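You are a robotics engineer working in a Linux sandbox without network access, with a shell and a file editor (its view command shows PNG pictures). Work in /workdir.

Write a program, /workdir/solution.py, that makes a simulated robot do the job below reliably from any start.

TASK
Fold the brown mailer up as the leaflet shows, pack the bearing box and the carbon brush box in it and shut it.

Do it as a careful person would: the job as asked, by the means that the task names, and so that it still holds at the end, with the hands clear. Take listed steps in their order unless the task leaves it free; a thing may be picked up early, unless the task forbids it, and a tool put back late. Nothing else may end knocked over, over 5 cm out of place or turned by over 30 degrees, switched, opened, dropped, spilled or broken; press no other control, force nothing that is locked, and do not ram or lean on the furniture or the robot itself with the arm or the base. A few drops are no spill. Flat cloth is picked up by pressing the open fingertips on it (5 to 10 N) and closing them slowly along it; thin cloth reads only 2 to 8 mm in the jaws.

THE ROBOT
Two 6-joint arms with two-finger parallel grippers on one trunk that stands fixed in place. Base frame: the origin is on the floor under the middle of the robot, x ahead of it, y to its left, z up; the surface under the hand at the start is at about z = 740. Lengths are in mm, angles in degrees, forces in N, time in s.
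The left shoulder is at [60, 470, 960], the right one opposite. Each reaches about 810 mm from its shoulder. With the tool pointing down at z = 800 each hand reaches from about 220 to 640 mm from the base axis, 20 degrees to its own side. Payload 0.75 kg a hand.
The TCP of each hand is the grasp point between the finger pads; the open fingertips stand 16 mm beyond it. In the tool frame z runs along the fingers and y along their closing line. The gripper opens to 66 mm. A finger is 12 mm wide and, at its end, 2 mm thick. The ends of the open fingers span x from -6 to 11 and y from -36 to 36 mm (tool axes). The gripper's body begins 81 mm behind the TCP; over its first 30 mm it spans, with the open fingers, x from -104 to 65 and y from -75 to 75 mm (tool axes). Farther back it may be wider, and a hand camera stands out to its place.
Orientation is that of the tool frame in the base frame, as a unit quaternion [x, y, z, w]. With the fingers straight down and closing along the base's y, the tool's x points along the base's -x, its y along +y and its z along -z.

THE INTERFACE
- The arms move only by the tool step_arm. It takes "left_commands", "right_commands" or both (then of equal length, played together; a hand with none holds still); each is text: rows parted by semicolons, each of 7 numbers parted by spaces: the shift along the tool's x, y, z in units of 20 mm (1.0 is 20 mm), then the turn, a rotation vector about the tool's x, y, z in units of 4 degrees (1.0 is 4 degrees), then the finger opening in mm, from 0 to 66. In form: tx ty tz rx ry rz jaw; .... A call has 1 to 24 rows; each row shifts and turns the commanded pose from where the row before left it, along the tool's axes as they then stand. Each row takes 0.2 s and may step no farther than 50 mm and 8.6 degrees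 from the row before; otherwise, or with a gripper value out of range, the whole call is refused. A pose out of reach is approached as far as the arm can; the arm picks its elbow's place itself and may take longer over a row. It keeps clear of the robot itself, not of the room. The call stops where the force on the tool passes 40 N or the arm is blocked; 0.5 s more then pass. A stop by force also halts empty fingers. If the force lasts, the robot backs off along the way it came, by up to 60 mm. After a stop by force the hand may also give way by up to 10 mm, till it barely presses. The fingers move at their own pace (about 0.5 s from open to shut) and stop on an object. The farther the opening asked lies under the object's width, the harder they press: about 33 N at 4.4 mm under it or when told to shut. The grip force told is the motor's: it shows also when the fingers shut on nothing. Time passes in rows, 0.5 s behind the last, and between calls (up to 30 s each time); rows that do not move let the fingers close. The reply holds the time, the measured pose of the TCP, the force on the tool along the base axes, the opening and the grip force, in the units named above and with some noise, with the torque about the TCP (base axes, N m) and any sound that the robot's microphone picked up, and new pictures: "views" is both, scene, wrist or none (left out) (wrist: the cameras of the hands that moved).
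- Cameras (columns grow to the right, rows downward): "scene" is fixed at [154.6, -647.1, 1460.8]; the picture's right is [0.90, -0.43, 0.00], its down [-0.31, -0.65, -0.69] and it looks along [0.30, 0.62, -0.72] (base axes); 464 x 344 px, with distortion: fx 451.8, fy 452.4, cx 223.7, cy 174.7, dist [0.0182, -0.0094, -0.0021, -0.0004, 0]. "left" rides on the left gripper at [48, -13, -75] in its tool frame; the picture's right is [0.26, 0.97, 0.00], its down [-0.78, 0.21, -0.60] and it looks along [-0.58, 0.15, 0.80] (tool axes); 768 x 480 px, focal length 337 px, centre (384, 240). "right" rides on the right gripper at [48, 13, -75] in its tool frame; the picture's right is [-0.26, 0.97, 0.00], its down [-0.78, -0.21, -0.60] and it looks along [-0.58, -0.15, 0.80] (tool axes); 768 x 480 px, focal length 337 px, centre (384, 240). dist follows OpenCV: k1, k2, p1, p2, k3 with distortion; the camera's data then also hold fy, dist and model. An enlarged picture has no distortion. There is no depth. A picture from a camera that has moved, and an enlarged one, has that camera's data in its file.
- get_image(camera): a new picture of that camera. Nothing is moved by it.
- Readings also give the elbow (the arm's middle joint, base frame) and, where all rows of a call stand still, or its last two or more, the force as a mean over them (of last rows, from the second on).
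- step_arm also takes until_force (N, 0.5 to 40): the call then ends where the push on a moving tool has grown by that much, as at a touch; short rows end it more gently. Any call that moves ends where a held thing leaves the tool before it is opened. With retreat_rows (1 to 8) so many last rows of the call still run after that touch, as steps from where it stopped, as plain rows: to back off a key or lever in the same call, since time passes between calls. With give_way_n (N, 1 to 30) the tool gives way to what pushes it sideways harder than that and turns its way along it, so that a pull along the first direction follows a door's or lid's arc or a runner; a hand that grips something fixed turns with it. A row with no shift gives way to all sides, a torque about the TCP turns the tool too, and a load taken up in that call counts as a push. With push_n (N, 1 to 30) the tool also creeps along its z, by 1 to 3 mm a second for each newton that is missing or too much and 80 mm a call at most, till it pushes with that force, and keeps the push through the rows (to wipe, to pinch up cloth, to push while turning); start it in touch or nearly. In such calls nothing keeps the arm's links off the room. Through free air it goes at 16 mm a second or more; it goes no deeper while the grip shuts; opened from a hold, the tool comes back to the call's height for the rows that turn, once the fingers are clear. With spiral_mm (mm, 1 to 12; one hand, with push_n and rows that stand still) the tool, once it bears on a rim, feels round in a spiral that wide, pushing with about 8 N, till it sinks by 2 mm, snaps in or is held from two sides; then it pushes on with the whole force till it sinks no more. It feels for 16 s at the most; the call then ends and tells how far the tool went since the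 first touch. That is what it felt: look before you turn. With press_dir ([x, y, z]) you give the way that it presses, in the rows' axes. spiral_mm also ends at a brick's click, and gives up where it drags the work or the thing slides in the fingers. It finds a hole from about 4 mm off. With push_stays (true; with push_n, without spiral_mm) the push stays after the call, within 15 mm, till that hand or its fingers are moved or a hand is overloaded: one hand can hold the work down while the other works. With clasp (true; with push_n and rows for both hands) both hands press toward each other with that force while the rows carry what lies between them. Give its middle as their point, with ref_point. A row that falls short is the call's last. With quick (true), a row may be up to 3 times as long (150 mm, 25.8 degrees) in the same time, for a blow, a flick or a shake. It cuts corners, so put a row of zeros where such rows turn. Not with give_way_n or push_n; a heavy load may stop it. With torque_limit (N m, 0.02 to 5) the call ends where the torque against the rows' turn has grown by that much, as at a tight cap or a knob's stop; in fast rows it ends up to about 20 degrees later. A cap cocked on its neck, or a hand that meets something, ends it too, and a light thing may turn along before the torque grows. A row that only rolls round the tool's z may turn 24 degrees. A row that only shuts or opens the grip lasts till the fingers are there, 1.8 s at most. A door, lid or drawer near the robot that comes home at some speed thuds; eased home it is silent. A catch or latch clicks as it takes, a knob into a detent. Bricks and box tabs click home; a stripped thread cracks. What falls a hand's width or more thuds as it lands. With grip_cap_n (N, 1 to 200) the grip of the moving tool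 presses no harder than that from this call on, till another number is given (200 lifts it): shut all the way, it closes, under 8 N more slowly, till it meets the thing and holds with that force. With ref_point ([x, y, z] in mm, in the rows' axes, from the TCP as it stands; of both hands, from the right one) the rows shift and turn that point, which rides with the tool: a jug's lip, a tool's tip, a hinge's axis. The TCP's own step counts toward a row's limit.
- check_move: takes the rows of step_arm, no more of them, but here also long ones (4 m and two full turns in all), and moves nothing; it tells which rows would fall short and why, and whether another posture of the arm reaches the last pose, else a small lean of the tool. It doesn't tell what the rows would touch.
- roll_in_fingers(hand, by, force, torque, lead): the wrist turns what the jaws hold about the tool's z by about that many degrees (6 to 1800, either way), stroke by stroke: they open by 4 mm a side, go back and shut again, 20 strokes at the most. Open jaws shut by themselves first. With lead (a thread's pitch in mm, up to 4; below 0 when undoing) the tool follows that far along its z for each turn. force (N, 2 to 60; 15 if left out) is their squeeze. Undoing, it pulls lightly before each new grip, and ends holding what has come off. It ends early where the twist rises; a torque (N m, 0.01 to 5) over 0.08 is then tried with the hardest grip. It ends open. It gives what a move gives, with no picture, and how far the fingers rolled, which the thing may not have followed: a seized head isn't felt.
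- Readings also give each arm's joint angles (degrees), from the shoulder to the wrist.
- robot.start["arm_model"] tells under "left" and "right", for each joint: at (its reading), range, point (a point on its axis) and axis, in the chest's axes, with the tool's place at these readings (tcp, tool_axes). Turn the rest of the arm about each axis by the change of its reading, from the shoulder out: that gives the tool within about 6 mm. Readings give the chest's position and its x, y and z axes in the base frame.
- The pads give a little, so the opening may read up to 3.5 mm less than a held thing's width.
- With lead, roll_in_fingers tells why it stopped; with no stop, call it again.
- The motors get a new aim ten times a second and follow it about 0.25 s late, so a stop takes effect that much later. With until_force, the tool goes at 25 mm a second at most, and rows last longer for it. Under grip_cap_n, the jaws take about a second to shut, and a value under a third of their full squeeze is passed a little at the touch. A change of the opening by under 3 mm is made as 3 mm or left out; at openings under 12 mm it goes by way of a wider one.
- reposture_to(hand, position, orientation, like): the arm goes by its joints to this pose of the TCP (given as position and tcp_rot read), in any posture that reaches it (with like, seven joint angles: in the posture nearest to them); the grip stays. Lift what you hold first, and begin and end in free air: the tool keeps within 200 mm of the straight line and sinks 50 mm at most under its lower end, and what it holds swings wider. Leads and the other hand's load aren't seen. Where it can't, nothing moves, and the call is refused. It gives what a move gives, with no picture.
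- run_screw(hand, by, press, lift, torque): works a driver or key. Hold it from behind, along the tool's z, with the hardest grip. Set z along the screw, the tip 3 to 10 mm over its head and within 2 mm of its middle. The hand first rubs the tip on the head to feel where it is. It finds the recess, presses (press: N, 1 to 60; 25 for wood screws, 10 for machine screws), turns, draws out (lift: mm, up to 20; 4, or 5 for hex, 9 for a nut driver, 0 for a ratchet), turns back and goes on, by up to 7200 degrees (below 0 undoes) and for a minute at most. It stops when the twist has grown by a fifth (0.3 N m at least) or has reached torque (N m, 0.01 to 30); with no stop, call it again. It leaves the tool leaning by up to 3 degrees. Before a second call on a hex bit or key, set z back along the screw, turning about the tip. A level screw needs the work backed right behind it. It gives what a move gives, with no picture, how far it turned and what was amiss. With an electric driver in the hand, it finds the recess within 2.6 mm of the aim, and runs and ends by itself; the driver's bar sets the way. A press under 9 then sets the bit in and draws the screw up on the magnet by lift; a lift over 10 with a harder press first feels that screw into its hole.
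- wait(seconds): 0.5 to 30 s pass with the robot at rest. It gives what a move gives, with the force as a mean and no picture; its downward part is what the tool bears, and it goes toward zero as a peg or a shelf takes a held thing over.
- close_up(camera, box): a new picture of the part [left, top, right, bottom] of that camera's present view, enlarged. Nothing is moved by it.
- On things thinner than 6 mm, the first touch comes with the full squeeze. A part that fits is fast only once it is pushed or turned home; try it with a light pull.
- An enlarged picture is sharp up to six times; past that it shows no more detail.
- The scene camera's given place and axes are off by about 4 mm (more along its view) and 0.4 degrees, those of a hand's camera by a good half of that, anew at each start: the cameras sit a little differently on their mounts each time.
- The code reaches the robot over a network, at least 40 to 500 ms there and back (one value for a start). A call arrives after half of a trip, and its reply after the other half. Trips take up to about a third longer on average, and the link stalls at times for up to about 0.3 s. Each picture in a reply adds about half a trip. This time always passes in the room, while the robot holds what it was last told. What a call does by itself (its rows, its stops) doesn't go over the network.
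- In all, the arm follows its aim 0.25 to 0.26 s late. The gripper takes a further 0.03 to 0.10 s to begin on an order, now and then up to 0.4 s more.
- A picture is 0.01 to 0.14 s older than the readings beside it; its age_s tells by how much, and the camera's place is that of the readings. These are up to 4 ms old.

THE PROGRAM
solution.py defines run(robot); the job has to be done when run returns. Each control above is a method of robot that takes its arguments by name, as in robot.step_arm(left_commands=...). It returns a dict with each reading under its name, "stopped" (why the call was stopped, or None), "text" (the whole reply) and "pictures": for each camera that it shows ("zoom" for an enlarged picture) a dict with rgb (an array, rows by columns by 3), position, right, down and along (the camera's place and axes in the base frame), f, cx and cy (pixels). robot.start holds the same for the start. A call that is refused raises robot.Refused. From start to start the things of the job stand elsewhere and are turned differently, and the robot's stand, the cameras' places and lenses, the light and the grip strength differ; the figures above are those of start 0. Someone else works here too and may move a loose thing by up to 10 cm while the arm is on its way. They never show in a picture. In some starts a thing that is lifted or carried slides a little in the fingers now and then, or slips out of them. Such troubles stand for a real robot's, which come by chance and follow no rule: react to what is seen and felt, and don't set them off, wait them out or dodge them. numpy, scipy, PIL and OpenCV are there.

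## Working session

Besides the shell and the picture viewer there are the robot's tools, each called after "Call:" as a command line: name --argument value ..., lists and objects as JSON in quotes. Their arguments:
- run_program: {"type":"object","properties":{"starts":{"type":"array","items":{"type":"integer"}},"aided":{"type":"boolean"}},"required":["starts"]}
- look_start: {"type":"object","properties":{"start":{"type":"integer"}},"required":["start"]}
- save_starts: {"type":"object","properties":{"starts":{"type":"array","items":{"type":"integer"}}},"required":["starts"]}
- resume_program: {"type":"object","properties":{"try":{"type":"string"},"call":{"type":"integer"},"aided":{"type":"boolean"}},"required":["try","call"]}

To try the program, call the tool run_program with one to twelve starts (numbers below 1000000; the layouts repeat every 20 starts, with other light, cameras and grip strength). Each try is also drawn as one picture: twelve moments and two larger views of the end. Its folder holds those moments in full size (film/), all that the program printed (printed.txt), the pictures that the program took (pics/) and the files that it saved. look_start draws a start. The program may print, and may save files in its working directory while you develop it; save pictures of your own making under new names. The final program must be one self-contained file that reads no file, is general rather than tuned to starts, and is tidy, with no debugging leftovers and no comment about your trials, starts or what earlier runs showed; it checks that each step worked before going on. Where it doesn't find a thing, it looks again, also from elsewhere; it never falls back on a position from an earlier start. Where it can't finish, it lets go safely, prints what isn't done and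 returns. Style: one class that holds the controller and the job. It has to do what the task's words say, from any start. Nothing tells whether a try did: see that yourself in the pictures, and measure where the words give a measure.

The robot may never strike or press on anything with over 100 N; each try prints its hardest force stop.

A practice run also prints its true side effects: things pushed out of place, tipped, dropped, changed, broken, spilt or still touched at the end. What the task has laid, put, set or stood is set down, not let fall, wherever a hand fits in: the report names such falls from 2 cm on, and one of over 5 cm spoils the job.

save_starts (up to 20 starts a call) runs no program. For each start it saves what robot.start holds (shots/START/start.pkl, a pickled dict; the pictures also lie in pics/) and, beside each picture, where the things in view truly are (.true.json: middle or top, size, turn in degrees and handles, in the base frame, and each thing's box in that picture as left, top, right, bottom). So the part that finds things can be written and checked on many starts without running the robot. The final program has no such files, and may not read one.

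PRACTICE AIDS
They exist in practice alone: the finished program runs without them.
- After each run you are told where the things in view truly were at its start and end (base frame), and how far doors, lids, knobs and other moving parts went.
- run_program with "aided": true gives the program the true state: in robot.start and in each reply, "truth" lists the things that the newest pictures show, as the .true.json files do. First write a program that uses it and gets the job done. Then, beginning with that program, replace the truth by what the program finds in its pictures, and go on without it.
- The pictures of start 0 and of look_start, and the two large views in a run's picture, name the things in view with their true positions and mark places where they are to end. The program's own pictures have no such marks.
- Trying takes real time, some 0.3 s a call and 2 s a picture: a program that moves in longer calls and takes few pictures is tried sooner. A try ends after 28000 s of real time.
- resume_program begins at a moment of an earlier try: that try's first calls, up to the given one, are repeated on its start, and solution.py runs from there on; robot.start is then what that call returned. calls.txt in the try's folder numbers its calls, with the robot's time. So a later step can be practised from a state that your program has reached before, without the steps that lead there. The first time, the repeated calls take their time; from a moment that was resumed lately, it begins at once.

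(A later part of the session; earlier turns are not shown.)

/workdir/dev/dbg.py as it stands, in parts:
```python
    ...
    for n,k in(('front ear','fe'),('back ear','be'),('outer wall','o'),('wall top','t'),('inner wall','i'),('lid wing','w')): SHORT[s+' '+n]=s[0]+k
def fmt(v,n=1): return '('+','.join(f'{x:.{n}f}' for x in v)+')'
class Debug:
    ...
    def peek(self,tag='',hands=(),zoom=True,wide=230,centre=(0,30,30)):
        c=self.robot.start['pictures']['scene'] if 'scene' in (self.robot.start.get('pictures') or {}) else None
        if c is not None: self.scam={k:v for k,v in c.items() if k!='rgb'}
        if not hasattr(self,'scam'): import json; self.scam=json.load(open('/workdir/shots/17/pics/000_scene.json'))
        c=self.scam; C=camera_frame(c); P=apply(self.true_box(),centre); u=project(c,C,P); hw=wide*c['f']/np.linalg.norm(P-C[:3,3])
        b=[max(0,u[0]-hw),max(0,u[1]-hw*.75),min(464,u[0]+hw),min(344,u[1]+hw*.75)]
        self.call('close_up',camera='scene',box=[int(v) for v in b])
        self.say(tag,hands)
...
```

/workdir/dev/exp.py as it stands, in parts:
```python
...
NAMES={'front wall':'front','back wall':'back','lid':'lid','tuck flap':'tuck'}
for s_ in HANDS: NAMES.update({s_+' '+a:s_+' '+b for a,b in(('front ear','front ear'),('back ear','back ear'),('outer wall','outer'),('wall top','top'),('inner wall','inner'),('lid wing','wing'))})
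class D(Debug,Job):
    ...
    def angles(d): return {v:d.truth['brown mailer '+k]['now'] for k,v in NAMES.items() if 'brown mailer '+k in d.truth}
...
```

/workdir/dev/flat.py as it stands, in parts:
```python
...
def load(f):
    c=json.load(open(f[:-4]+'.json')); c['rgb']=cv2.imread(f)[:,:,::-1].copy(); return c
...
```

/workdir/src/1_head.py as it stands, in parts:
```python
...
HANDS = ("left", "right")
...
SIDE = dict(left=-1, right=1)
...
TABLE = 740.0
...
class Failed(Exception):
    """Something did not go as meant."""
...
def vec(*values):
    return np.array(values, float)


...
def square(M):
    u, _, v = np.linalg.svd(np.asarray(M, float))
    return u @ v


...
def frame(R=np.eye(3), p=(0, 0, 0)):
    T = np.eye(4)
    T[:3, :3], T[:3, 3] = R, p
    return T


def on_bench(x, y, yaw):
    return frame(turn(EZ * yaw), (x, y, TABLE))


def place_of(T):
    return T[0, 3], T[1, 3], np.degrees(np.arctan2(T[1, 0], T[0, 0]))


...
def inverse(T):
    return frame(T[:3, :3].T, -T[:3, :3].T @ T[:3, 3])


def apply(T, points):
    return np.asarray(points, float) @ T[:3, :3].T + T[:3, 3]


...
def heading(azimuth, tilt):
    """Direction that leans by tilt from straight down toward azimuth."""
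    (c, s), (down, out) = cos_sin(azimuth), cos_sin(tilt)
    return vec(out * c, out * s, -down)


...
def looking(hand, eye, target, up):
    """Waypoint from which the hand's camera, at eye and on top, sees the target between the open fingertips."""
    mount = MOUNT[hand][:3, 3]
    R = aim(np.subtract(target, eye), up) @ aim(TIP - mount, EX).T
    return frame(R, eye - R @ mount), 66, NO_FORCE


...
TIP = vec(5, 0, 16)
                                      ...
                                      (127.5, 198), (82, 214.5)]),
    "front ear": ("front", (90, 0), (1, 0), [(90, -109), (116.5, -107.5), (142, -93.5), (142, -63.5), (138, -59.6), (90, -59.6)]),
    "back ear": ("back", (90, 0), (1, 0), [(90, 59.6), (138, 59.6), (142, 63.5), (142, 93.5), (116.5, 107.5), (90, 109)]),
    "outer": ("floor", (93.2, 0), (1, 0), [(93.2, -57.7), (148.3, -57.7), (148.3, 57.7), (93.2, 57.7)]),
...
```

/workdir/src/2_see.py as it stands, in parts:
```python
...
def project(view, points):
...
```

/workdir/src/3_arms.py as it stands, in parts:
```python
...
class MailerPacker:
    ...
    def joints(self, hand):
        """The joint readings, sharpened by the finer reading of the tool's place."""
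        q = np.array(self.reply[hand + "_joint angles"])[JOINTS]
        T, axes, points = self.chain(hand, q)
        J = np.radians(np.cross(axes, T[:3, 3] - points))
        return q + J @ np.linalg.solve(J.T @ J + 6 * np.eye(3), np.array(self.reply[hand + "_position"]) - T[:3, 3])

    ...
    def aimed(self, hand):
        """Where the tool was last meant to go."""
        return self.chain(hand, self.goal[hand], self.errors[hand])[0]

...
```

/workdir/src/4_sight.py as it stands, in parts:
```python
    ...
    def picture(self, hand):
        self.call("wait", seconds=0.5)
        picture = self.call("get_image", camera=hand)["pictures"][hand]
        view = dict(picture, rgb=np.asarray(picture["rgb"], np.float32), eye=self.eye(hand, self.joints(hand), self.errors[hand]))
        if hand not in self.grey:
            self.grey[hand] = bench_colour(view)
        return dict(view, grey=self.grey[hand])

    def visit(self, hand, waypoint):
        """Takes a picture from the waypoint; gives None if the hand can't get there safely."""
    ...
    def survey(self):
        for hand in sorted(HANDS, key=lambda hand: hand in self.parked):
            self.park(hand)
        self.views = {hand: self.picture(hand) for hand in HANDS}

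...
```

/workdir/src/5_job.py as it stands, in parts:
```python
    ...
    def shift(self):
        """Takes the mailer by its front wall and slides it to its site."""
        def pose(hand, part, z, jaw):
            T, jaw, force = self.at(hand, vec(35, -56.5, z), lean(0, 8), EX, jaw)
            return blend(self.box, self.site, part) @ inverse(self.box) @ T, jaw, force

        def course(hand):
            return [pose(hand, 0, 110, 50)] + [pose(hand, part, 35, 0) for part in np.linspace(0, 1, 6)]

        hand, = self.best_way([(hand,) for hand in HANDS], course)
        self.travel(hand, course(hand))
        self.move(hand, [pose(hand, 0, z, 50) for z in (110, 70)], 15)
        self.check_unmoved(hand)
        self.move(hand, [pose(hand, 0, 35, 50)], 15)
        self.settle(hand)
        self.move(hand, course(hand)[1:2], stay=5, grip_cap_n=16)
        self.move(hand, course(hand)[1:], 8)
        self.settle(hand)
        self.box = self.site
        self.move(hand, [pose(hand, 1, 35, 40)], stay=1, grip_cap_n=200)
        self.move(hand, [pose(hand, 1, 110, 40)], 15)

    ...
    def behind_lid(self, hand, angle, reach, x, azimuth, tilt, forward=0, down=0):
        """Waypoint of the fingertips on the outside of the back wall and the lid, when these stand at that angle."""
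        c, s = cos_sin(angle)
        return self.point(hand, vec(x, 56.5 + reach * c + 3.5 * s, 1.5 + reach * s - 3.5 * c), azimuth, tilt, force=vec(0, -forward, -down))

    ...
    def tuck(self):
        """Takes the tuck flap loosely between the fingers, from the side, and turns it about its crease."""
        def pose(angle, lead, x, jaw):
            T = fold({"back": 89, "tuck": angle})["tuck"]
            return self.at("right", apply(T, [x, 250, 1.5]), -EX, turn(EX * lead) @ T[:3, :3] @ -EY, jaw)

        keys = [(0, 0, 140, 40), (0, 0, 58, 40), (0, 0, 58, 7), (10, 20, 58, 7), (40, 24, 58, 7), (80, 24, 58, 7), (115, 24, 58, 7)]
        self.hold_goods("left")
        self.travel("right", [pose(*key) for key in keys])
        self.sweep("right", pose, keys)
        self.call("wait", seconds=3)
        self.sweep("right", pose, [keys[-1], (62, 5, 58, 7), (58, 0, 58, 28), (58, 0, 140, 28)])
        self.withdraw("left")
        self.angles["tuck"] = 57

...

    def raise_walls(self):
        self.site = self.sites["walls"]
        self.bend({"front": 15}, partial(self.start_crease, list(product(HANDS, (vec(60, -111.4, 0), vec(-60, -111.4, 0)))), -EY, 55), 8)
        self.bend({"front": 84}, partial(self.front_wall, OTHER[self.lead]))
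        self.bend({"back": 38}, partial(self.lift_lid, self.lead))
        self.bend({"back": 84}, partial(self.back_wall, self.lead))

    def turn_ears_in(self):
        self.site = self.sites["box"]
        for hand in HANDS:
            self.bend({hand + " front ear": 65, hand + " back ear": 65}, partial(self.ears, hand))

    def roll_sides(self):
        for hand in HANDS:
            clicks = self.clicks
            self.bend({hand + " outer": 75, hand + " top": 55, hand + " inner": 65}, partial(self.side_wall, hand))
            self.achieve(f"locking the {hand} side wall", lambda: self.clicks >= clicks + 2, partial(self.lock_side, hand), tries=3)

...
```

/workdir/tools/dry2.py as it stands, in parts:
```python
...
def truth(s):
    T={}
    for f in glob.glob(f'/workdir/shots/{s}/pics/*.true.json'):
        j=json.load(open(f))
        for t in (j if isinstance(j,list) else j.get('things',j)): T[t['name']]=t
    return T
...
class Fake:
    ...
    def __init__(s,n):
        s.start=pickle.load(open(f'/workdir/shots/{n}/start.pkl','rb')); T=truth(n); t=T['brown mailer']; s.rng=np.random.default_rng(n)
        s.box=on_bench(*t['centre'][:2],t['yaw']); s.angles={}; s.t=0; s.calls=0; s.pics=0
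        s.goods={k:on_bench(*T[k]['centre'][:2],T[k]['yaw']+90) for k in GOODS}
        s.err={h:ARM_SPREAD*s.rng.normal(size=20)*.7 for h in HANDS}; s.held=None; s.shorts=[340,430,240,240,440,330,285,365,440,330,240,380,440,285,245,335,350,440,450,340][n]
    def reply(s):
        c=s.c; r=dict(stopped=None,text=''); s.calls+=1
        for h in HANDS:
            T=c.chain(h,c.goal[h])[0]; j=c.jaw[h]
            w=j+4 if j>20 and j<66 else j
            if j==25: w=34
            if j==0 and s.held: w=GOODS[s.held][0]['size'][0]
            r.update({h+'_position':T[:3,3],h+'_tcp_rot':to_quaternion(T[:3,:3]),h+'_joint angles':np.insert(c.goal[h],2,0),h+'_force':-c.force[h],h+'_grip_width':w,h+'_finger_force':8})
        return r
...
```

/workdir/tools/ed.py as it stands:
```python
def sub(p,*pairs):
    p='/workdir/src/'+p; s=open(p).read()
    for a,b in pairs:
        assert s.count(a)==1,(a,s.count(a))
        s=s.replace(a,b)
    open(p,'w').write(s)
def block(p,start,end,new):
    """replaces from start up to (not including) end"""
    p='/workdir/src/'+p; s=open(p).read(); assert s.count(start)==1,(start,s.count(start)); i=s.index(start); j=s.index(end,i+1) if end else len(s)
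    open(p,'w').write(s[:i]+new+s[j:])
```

```bash
cd /workdir; df -h . | tail -1; du -sh runs; python3 - <<'E'
exec(open('/workdir/tools/ed.py').read())
block('1_head.py','# From where the right camera views','\n\n# ------','''# From where the right camera views the blank to calibrate its arm: the eye, the spot that it sees from the blank's
# middle, and the azimuth of the picture's top.
VANTAGES = [((450, -300, 290), (-30, -90), 135), ((230, -270, 170), (-30, 0), 165), ((340, -40, 170), (90, -30), -165),
            ((260, -50, 190), (90, -90), -60), ((270, -210, 170), (90, -90), -30), ((280, 70, 290), (90, -30), 30),
            ((400, 10, 160), (-30, 0), 30), ((450, -260, 150), (-30, 0), -75)]
''')
block('4_sight.py','            middle, mirror = vec(','                if view:','''            x, y, mirror = self.box[0, 3], np.clip(self.box[1, 3], -100, 100), vec(1, SIDE[hand], 1)
            for eye, target, up in VANTAGES:
                view = self.visit(hand, looking(hand, mirror * eye + (0, y / 3, TABLE), mirror * (*target, 0) + (x, y, TABLE),
                                                mirror * heading(up, 90)))
''')
E
cat > src/dev_hooks.py <<'E'
import os, pickle, time
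NAMES = {'front wall': 'front', 'back wall': 'back', 'lid': 'lid', 'tuck flap': 'tuck'}
for s_ in HANDS:
    NAMES.update({s_ + ' ' + a: s_ + ' ' + b for a, b in (('front ear', 'front ear'), ('back ear', 'back ear'), ('outer wall', 'outer'), ('wall top', 'top'), ('inner wall', 'inner'), ('lid wing', 'wing'))})
NAMES = {'brown mailer ' + k: v for k, v in NAMES.items()}
def short(n): return ''.join(w[0] for w in n.split()) if ' ' in n else n[0].upper()
def fmt(v, n=0): return '(' + ','.join(f'{x:.{n}f}' for x in v) + ')'
def note(*a):
    with open('dev.txt', 'a') as f: print(*a, file=f)
_print = print
def print(*a):
    note('PRINT', *a); _print(*a)
class Dev(MailerPacker):
    ncall = 0; W = np.eye(4); stage = ''; op = ''; depth = 0
    def call(s, name, **a):
        try: r = super().call(name, **a)
        except Failed as e: note('REFUSED', name, a, e); raise
        s.ncall += 1
        for t in r.get('truth') or []:
            if r.get('pictures'): s.truth[t['name']] = dict(t, call=s.ncall)
        if r.get('heard') or r.get('stopped'): note('  ', s.ncall, r.get('heard') or '', r.get('stopped') or '')
        with open('log.pkl', 'ab') as f:
            pickle.dump(dict(n=s.ncall, name=name, op=s.op, args=a, reply={k: v for k, v in r.items() if k not in ('pictures', 'text', 'truth')}, box=s.box, goal=dict(s.goal), force=dict(s.force),
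                             tool={h: s.tool(h) for h in HANDS}, aimed={h: s.aimed(h) for h in HANDS}, jaw=dict(s.jaw)), f)
        return r
    def save(s, rgb, kind, **meta):
        os.makedirs('my', exist_ok=True); f = f'my/{s.ncall:04d}_{kind}'
        cv2.imwrite(f + '.jpg', np.ascontiguousarray(np.asarray(rgb)[:, :, ::-1]).astype(np.uint8), [cv2.IMWRITE_JPEG_QUALITY, 97, cv2.IMWRITE_JPEG_SAMPLING_FACTOR, cv2.IMWRITE_JPEG_SAMPLING_FACTOR_444])
        pickle.dump(dict(meta, box=s.box, angles=dict(s.angles), seen=dict(s.seen), truth=dict(s.truth), W=s.W, op=s.op, n=s.ncall, parked=list(s.parked), goods=dict(s.goods)), open(f + '.pkl', 'wb'))
    def picture(s, hand):
        v = super().picture(hand); s.save(v['rgb'], hand, view={k: x for k, x in v.items() if k != 'rgb'}, q=s.joints(hand), errors=s.errors[hand], tool=s.tool(hand)); return v
    def true_place(s, name='brown mailer'):
        t = s.truth[name]; return s.W @ on_bench(*t['centre'][:2], t['yaw'])
    def peek(s, tag=''):
        c = s.scene; v = dict(c, eye=frame(square(np.array([c['right'], c['down'], c['along']]).T), c['position'])); P = apply(s.box, (0, 20, 50)); u = project(v, P); w = 230 * c['f'] / np.linalg.norm(P - v['eye'][:3, 3])
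        r = s.call('close_up', camera='scene', box=[int(x) for x in (max(0, u[0] - w), max(0, u[1] - w * .75), min(464, u[0] + w), min(344, u[1] + w * .75))])
        s.save(r['pictures']['zoom']['rgb'], 'zoom')
        if s.truth:
            B = inverse(s.box); t = s.truth['brown mailer']
            note('   peek', s.ncall, tag, ' '.join(f"{short(v)}{s.truth[k]['now']:.0f}" for k, v in NAMES.items() if s.truth.get(k, {}).get('call') == s.ncall), 'box', fmt(np.array(place_of(B @ s.true_place()))), 'tilt', t['tilt'],
                 *[f"{h[0]}F{fmt(B[:3, :3] @ s.reply[h + '_force'])} w{s.reply[h + '_grip_width']:.0f} err{fmt(B[:3, :3] @ apply(s.tool(h) - s.aimed(h), TIP))}" for h in HANDS if h not in s.parked])
    def sweep(s, hand, pose, keys, step=10):
        if s.op not in OPT.get('peek', '').split(','): return super().sweep(hand, pose, keys, step)
        for a, b in zip(keys, keys[1:]): super().sweep(hand, pose, [a, b], step); s.peek(fmt(b[:5]))
    def calibrate(s):
        super().calibrate()
        if s.truth: s.W = np.eye(4); s.W = s.box @ inverse(s.true_place())
        note('  errors', fmt(s.errors['left'], 1), fmt(s.errors['right'], 1), 'W', fmt(place_of(s.W), 1))
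    def look(s, worked=()):
        n0 = s.ncall; expected = dict(s.angles); trouble = None
        try: super().look(worked)
        except Failed as e:
            if not OPT.get('truth'): raise
            note('  LOOK FAILED'); s.survey(); s.box = s.true_place()
        text = f'  look {s.ncall} t{s.reply["time_s"]:.0f} ' + fmt(place_of(s.box)) + (' off' + fmt(place_of(inverse(s.true_place()) @ s.box), 1) if s.truth else '')
        for k, v in NAMES.items():
            t = s.truth.get(k); fresh = t and t['call'] > n0
            if v in worked or (fresh and abs(t['now'] - s.angles[v]) > 4) or (not fresh and abs(expected[v] - s.angles[v]) > 4): text += f" {short(v)}{s.angles[v]:.0f}" + (f"/{t['now']:.0f}" if fresh else '/?')
            if OPT.get('truth') and (fresh or 'ear' in v): s.angles[v] = s.seen[v] = t['now'] if fresh else expected[v]
        note(text)
    def spot_note(s, name):
        if s.goods.get(name) is not None and name in s.truth:
            d = np.array(place_of(inverse(s.true_place(name)) @ s.goods[name])); d[2] = (d[2] + 45) % 90 - 45
            note('  ', name, fmt(place_of(s.goods[name])), 'off', fmt(d, 1), 'age', s.ncall - s.truth[name]['call'])
    def find(s, name): super().find(name); s.spot_note(name)
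    def is_packed(s, name):
        ok = super().is_packed(name)
        note('   packed?', name, ok, 'truly', fmt(place_of(inverse(s.box) @ s.true_place(name)), 1) if name in s.truth else ''); s.spot_note(name); return ok
    def choose_sites(s): super().choose_sites(); note('   lead', s.lead)
    def attempt(s, action, worked=()):
        s.op = getattr(action, 'func', action).__name__
        d = {k: v for k, v in s.__dict__.items() if k not in ('robot', 'views', 'bench')}; d['reply'] = {k: v for k, v in s.reply.items() if k != 'pictures'}
        os.makedirs('state', exist_ok=True); pickle.dump(d, open(f'state/{s.ncall}.pkl', 'wb'))
        note(f'[{s.ncall}]', s.op, *[a for a in getattr(action, 'args', ()) if isinstance(a, str)], *[short(w) for w in worked], f'try{s.tries}')
        super().attempt(action, worked)
STAGES = ['prepare', 'raise_walls', 'turn_ears_in', 'roll_sides', 'pack', 'close']
def staged(name):
    def f(s):
        if s.stage and STAGES.index(name) < STAGES.index(s.stage): return
        if STAGES.index(name) > STAGES.index(OPT.get('last', 'close')): raise Failed('dev stop')
        s.stage = name; getattr(MailerPacker, name)(s)
    return f
for n_ in STAGES: setattr(Dev, n_, staged(n_))
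def run(robot):
    t = time.process_time()
    if OPT.get('resume'):
        s = Dev.__new__(Dev); s.__dict__.update(pickle.load(open(f'/workdir/runs/{OPT["resume"].split("/")[0]}/state/{OPT["resume"].split("/")[1]}.pkl', 'rb')))
        s.robot = robot; s.reply.update(robot.start); s.bench = []; s.survey()
    else:
        s = Dev(robot); s.truth = {t['name']: dict(t, call=0) for t in robot.start.get('truth', [])}; s.scene = {k: v for k, v in robot.start['pictures']['scene'].items() if k != 'rgb'}
    try:
        exec(OPT.get('do', 's.run()'))
    except Exception:
        import traceback; print(traceback.format_exc()[-900:])
    note('cpu', round(time.process_time() - t), 'time', s.reply['time_s'], 'calls', s.ncall)
E
export OMP_NUM_THREADS=1 OPENBLAS_NUM_THREADS=1; (python3 tools/dry2.py 0 1 2 3 4 5 6 7 8 9 > /tmp/d1.txt 2>&1 &  python3 tools/dry2.py 10 11 12 13 14 15 16 17 18 19 > /tmp/d2.txt 2>&1; wait); cat /tmp/d1.txt /tmp/d2.txt | grep -v "top':" | sed "s/'//g" | cut -c1-140 | grep -v "^The mailer is" | awk '!/drag/ || !/\[ *(365|388)/' | head -150
```

```text
/dev/vda        252G  2.3G   79G   3% /
812M	runs
layout 0 [357. -37. -59.]
 choose_sites [] 30s {swing: 99, q5: 46, strain: -82, apart: 316} [357. -36. -59.]  right
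 make_room [] 38s {swing: 43, q5: 33, strain: -63, apart: 355} [357. -36. -59.]   bear->[460. 260. -90.]
 sim 1316s calls 640 pics 109 cpu 15
layout 1 [ 355.   30. -120.]
 choose_sites [] 30s {swing: 99, q5: 43, strain: -82, apart: 316} [ 358.   30. -120.]  left
 make_room [] 38s {swing: 99, q5: 16, strain: -60, apart: 420} [ 358.   30. -120.]   bear->[420. 390. -90.]
 sim 1277s calls 629 pics 109 cpu 16
layout 2 [ 340. -144. -105.]
 calibrate [] 124s {swing: 59, q5: 38, strain: 23, apart: 79} [ 338. -144. -105.]  
 choose_sites [] 30s {swing: 99, q5: 46, strain: -82, apart: 316} [ 338. -144. -105.]  right
 make_room [] 38s {swing: 99, q5: 44, strain: -18, apart: 315} [ 338. -144. -105.]   bear->[540. 180. -90.]
Trouble: no hand can reach the work
Trouble: no hand can reach the work
Trouble: no hand can reach the work
Trouble: no hand can reach the work
Trouble: no hand can reach the work
Trouble: no hand can reach the work
Stopped, as packing the carbon brush box didnt work. Not done: packing the two boxes, shutting the lid.
 sim 1058s calls 526 pics 105 cpu 18
layout 3 [ 400. -139.  -92.]
 calibrate [] 127s {swing: 51, q5: 35, strain: 18, apart: 78} [ 400. -141.  -92.]  
 choose_sites [] 30s {swing: 99, q5: 44, strain: -82, apart: 316} [ 400. -141.  -92.]  right
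 make_room [] 38s {swing: 99, q5: 44, strain: -3, apart: 410} [ 400. -141.  -92.]   bear->[540. 180. -90.]
 sim 1332s calls 644 pics 109 cpu 19
layout 4 [352.  74. -85.]
 calibrate [] 124s {swing: 60, q5: 42, strain: 16, apart: 137} [355.  74. -85.]  
 choose_sites [] 30s {swing: 99, q5: 48, strain: -82, apart: 316} [355.  74. -85.]  left
 make_room [] 38s {swing: 59, q5: 20, strain: -33, apart: 292} [355.  74. -85.]   bear->[380. 350. -90.]
 make_room [] 38s {swing: 99, q5: 32, strain: -82, apart: 400} [355.  74. -85.]   carb->[ 510. -260.  -90.]
 sim 1328s calls 652 pics 114 cpu 20
layout 5 [391. -26. -36.]
 choose_sites [] 30s {swing: 99, q5: 54, strain: -82, apart: 316} [392. -23. -36.]  right
 make_room [] 38s {swing: 99, q5: 19, strain: -18, apart: 401} [392. -23. -36.]   carb->[ 360. -300.  -90.]
 sim 1314s calls 638 pics 109 cpu 19
layout 6 [355. -75.   0.]
 calibrate [] 124s {swing: 60, q5: 43, strain: 16, apart: 71} [354. -75.   0.]  
 choose_sites [] 30s {swing: 99, q5: 45, strain: -82, apart: 316} [354. -75.   0.]  right
 make_room [] 38s {swing: 29, q5: 36, strain: -65, apart: 424} [354. -75.   0.]   bear->[510. 240. -90.]
 drag [] 31s {swing: 77, q5: 43, strain: -3, apart: 137} [363. -23. -72.]  
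 sim 1353s calls 656 pics 112 cpu 19
layout 7 [359. -31. -83.]
 choose_sites [] 30s {swing: 99, q5: 48, strain: -82, apart: 316} [364. -30. -83.]  left
 sim 1247s calls 613 pics 104 cpu 17
layout 8 [344. 108. -94.]
 calibrate [] 124s {swing: 60, q5: 42, strain: 23, apart: 145} [347. 105. -94.]  
 choose_sites [] 30s {swing: 99, q5: 42, strain: -82, apart: 316} [347. 105. -94.]  left
 make_room [] 38s {swing: 79, q5: 26, strain: -82, apart: 361} [347. 105. -94.]   bear->[460. 400. -90.]
 make_room [] 38s {swing: 99, q5: 39, strain: -62, apart: 368} [347. 105. -94.]   carb->[ 510. -260.  -90.]
 sim 1319s calls 649 pics 114 cpu 19
layout 9 [353. -64. -18.]
 calibrate [] 120s {swing: 56, q5: 43, strain: 14, apart: 71} [353. -63. -18.]  
Trouble: the right hand cant reach [282.  32. 878.]
 start_crease [back] 47s {swing: 68, q5: 5, strain: 36, apart: 51} [353. -63. -18.]  
Trouble: the right hand cant reach [282.  32. 878.]
 start_crease [back] 47s {swing: 68, q5: 5, strain: 36, apart: 51} [353. -63. -18.]  
Trouble: the right hand cant reach [282.  32. 878.]
 start_crease [back] 47s {swing: 68, q5: 5, strain: 36, apart: 51} [353. -63. -18.]  
Trouble: the right hand cant reach [282.  32. 878.]
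 start_crease [back] 47s {swing: 68, q5: 5, strain: 36, apart: 51} [353. -63. -18.]  
Trouble: the right hand cant reach [282.  32. 878.]
 start_crease [back] 47s {swing: 68, q5: 5, strain: 36, apart: 51} [353. -63. -18.]  
Trouble: the right hand cant reach [282.  32. 878.]
 start_crease [back] 47s {swing: 68, q5: 5, strain: 36, apart: 51} [353. -63. -18.]  
Trouble: the right hand cant reach [282.  32. 878.]
 start_crease [back] 47s {swing: 68, q5: 5, strain: 36, apart: 51} [353. -63. -18.]  
Trouble: the right hand cant reach [282.  32. 878.]
 start_crease [back] 47s {swing: 68, q5: 5, strain: 36, apart: 51} [353. -63. -18.]  
Stopped, as bending the back didnt work. Not done: starting the creases, raising the front and back walls, turning the ears in, rolling the 
 sim 494s calls 277 pics 48 cpu 8
layout 10 [ 342. -133.  -92.]
 calibrate [] 124s {swing: 58, q5: 42, strain: 23, apart: 75} [ 343. -135.  -91.]  
 choose_sites [] 30s {swing: 99, q5: 43, strain: -82, apart: 316} [ 343. -135.  -91.]  right
 make_room [] 38s {swing: 99, q5: 43, strain: -18, apart: 322} [ 343. -135.  -91.]   bear->[540. 180. -90.]
 sim 1329s calls 643 pics 109 cpu 16
layout 11 [352. -30. -73.]
 choose_sites [] 30s {swing: 99, q5: 48, strain: -82, apart: 316} [352. -27. -73.]  left
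 make_room [] 38s {swing: 93, q5: 21, strain: -33, apart: 403} [352. -27. -73.]   bear->[380. 310. -90.]
 sim 1282s calls 631 pics 109 cpu 17
layout 12 [344.  71. -79.]
 calibrate [] 120s {swing: 57, q5: 43, strain: 17, apart: 130} [346.  73. -79.]  
 choose_sites [] 30s {swing: 99, q5: 43, strain: -82, apart: 316} [346.  73. -79.]  left
 make_room [] 38s {swing: 90, q5: 14, strain: -60, apart: 391} [346.  73. -79.]   bear->[420. 390. -90.]
 make_room [] 38s {swing: 99, q5: 40, strain: -62, apart: 450} [346.  73. -79.]   carb->[ 530. -250.  -90.]
 sim 1324s calls 651 pics 114 cpu 19
layout 13 [ 361. -115.   -3.]
 calibrate [] 124s {swing: 54, q5: 38, strain: 21, apart: 70} [ 360. -114.   -3.]  
 choose_sites [] 30s {swing: 99, q5: 46, strain: -82, apart: 316} [ 360. -115.   -3.]  right
 make_room [] 38s {swing: 33, q5: 34, strain: -74, apart: 395} [ 360. -115.   -3.]   bear->[510. 240. -90.]
 make_room [] 38s {swing: 99, q5: 18, strain: -60, apart: 391} [ 360. -115.   -3.]   carb->[ 420. -390.  -90.]
 drag [] 32s {swing: 78, q5: 35, strain: 0, apart: 139} [364. -21. -81.]  
 sim 1392s calls 675 pics 117 cpu 22
layout 14 [ 346. -102.  -85.]
 calibrate [] 124s {swing: 60, q5: 41, strain: 23, apart: 78} [ 346. -101.  -85.]  
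 choose_sites [] 30s {swing: 99, q5: 41, strain: -82, apart: 316} [ 346. -101.  -85.]  right
 make_room [] 38s {swing: 89, q5: 41, strain: -18, apart: 294} [ 346. -101.  -85.]   bear->[540. 180. -90.]
 sim 1489s calls 719 pics 115 cpu 21
layout 15 [341. -11. -90.]
 choose_sites [] 30s {swing: 99, q5: 54, strain: -82, apart: 316} [343. -13. -90.]  right
 make_room [] 38s {swing: 93, q5: 14, strain: -18, apart: 360} [343. -13. -90.]   carb->[ 360. -300.  -90.]
 sim 1308s calls 637 pics 109 cpu 19
layout 16 [341. -44. -72.]
 calibrate [] 117s {swing: 57, q5: 41, strain: 13, apart: 84} [338. -42. -72.]  
 choose_sites [] 30s {swing: 99, q5: 50, strain: -82, apart: 316} [338. -42. -72.]  right
 make_room [] 38s {swing: 57, q5: 24, strain: -58, apart: 342} [338. -42. -72.]   bear->[410. 260. -90.]
 sim 1316s calls 640 pics 109 cpu 18
layout 17 [345.  23. -87.]
 choose_sites [] 30s {swing: 99, q5: 53, strain: -82, apart: 316} [348.  23. -87.]  left
 make_room [] 38s {swing: 99, q5: 23, strain: -60, apart: 438} [348.  23. -87.]   bear->[420. 390. -90.]
 sim 1278s calls 629 pics 109 cpu 18
layout 18 [348. 139. -93.]
 calibrate [] 124s {swing: 58, q5: 42, strain: 22, apart: 144} [350. 137. -93.]  
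 choose_sites [] 30s {swing: 99, q5: 43, strain: -82, apart: 316} [350. 137. -93.]  left
 make_room [] 38s {swing: 66, q5: 16, strain: -82, apart: 378} [350. 137. -93.]   bear->[460. 400. -90.]
 make_room [] 38s {swing: 99, q5: 40, strain: -62, apart: 348} [350. 137. -93.]   carb->[ 530. -250.  -90.]
 sim 1320s calls 649 pics 114 cpu 20
layout 19 [344.  12. -86.]
 choose_sites [] 30s {swing: 99, q5: 51, strain: -82, apart: 316} [346.  16. -86.]  right
 make_room [] 38s {swing: 87, q5: 20, strain: -43, apart: 352} [346.  16. -86.]   bear->[390. 290. -90.]
 make_room [] 38s {swing: 96, q5: 20, strain: -18, apart: 422} [346.  16. -86.]   carb->[ 360. -300.  -90.]
 sim 1350s calls 658 pics 114 cpu 21
```

```bash
cd /workdir; ls; wc -l src/*
```

```text
dev
pics
runs
shots
solution.py
src
start0
tools
view
  272 src/1_head.py
  165 src/2_see.py
  300 src/3_arms.py
  123 src/4_sight.py
  467 src/5_job.py
   95 src/dev_hooks.py
 1422 total
```

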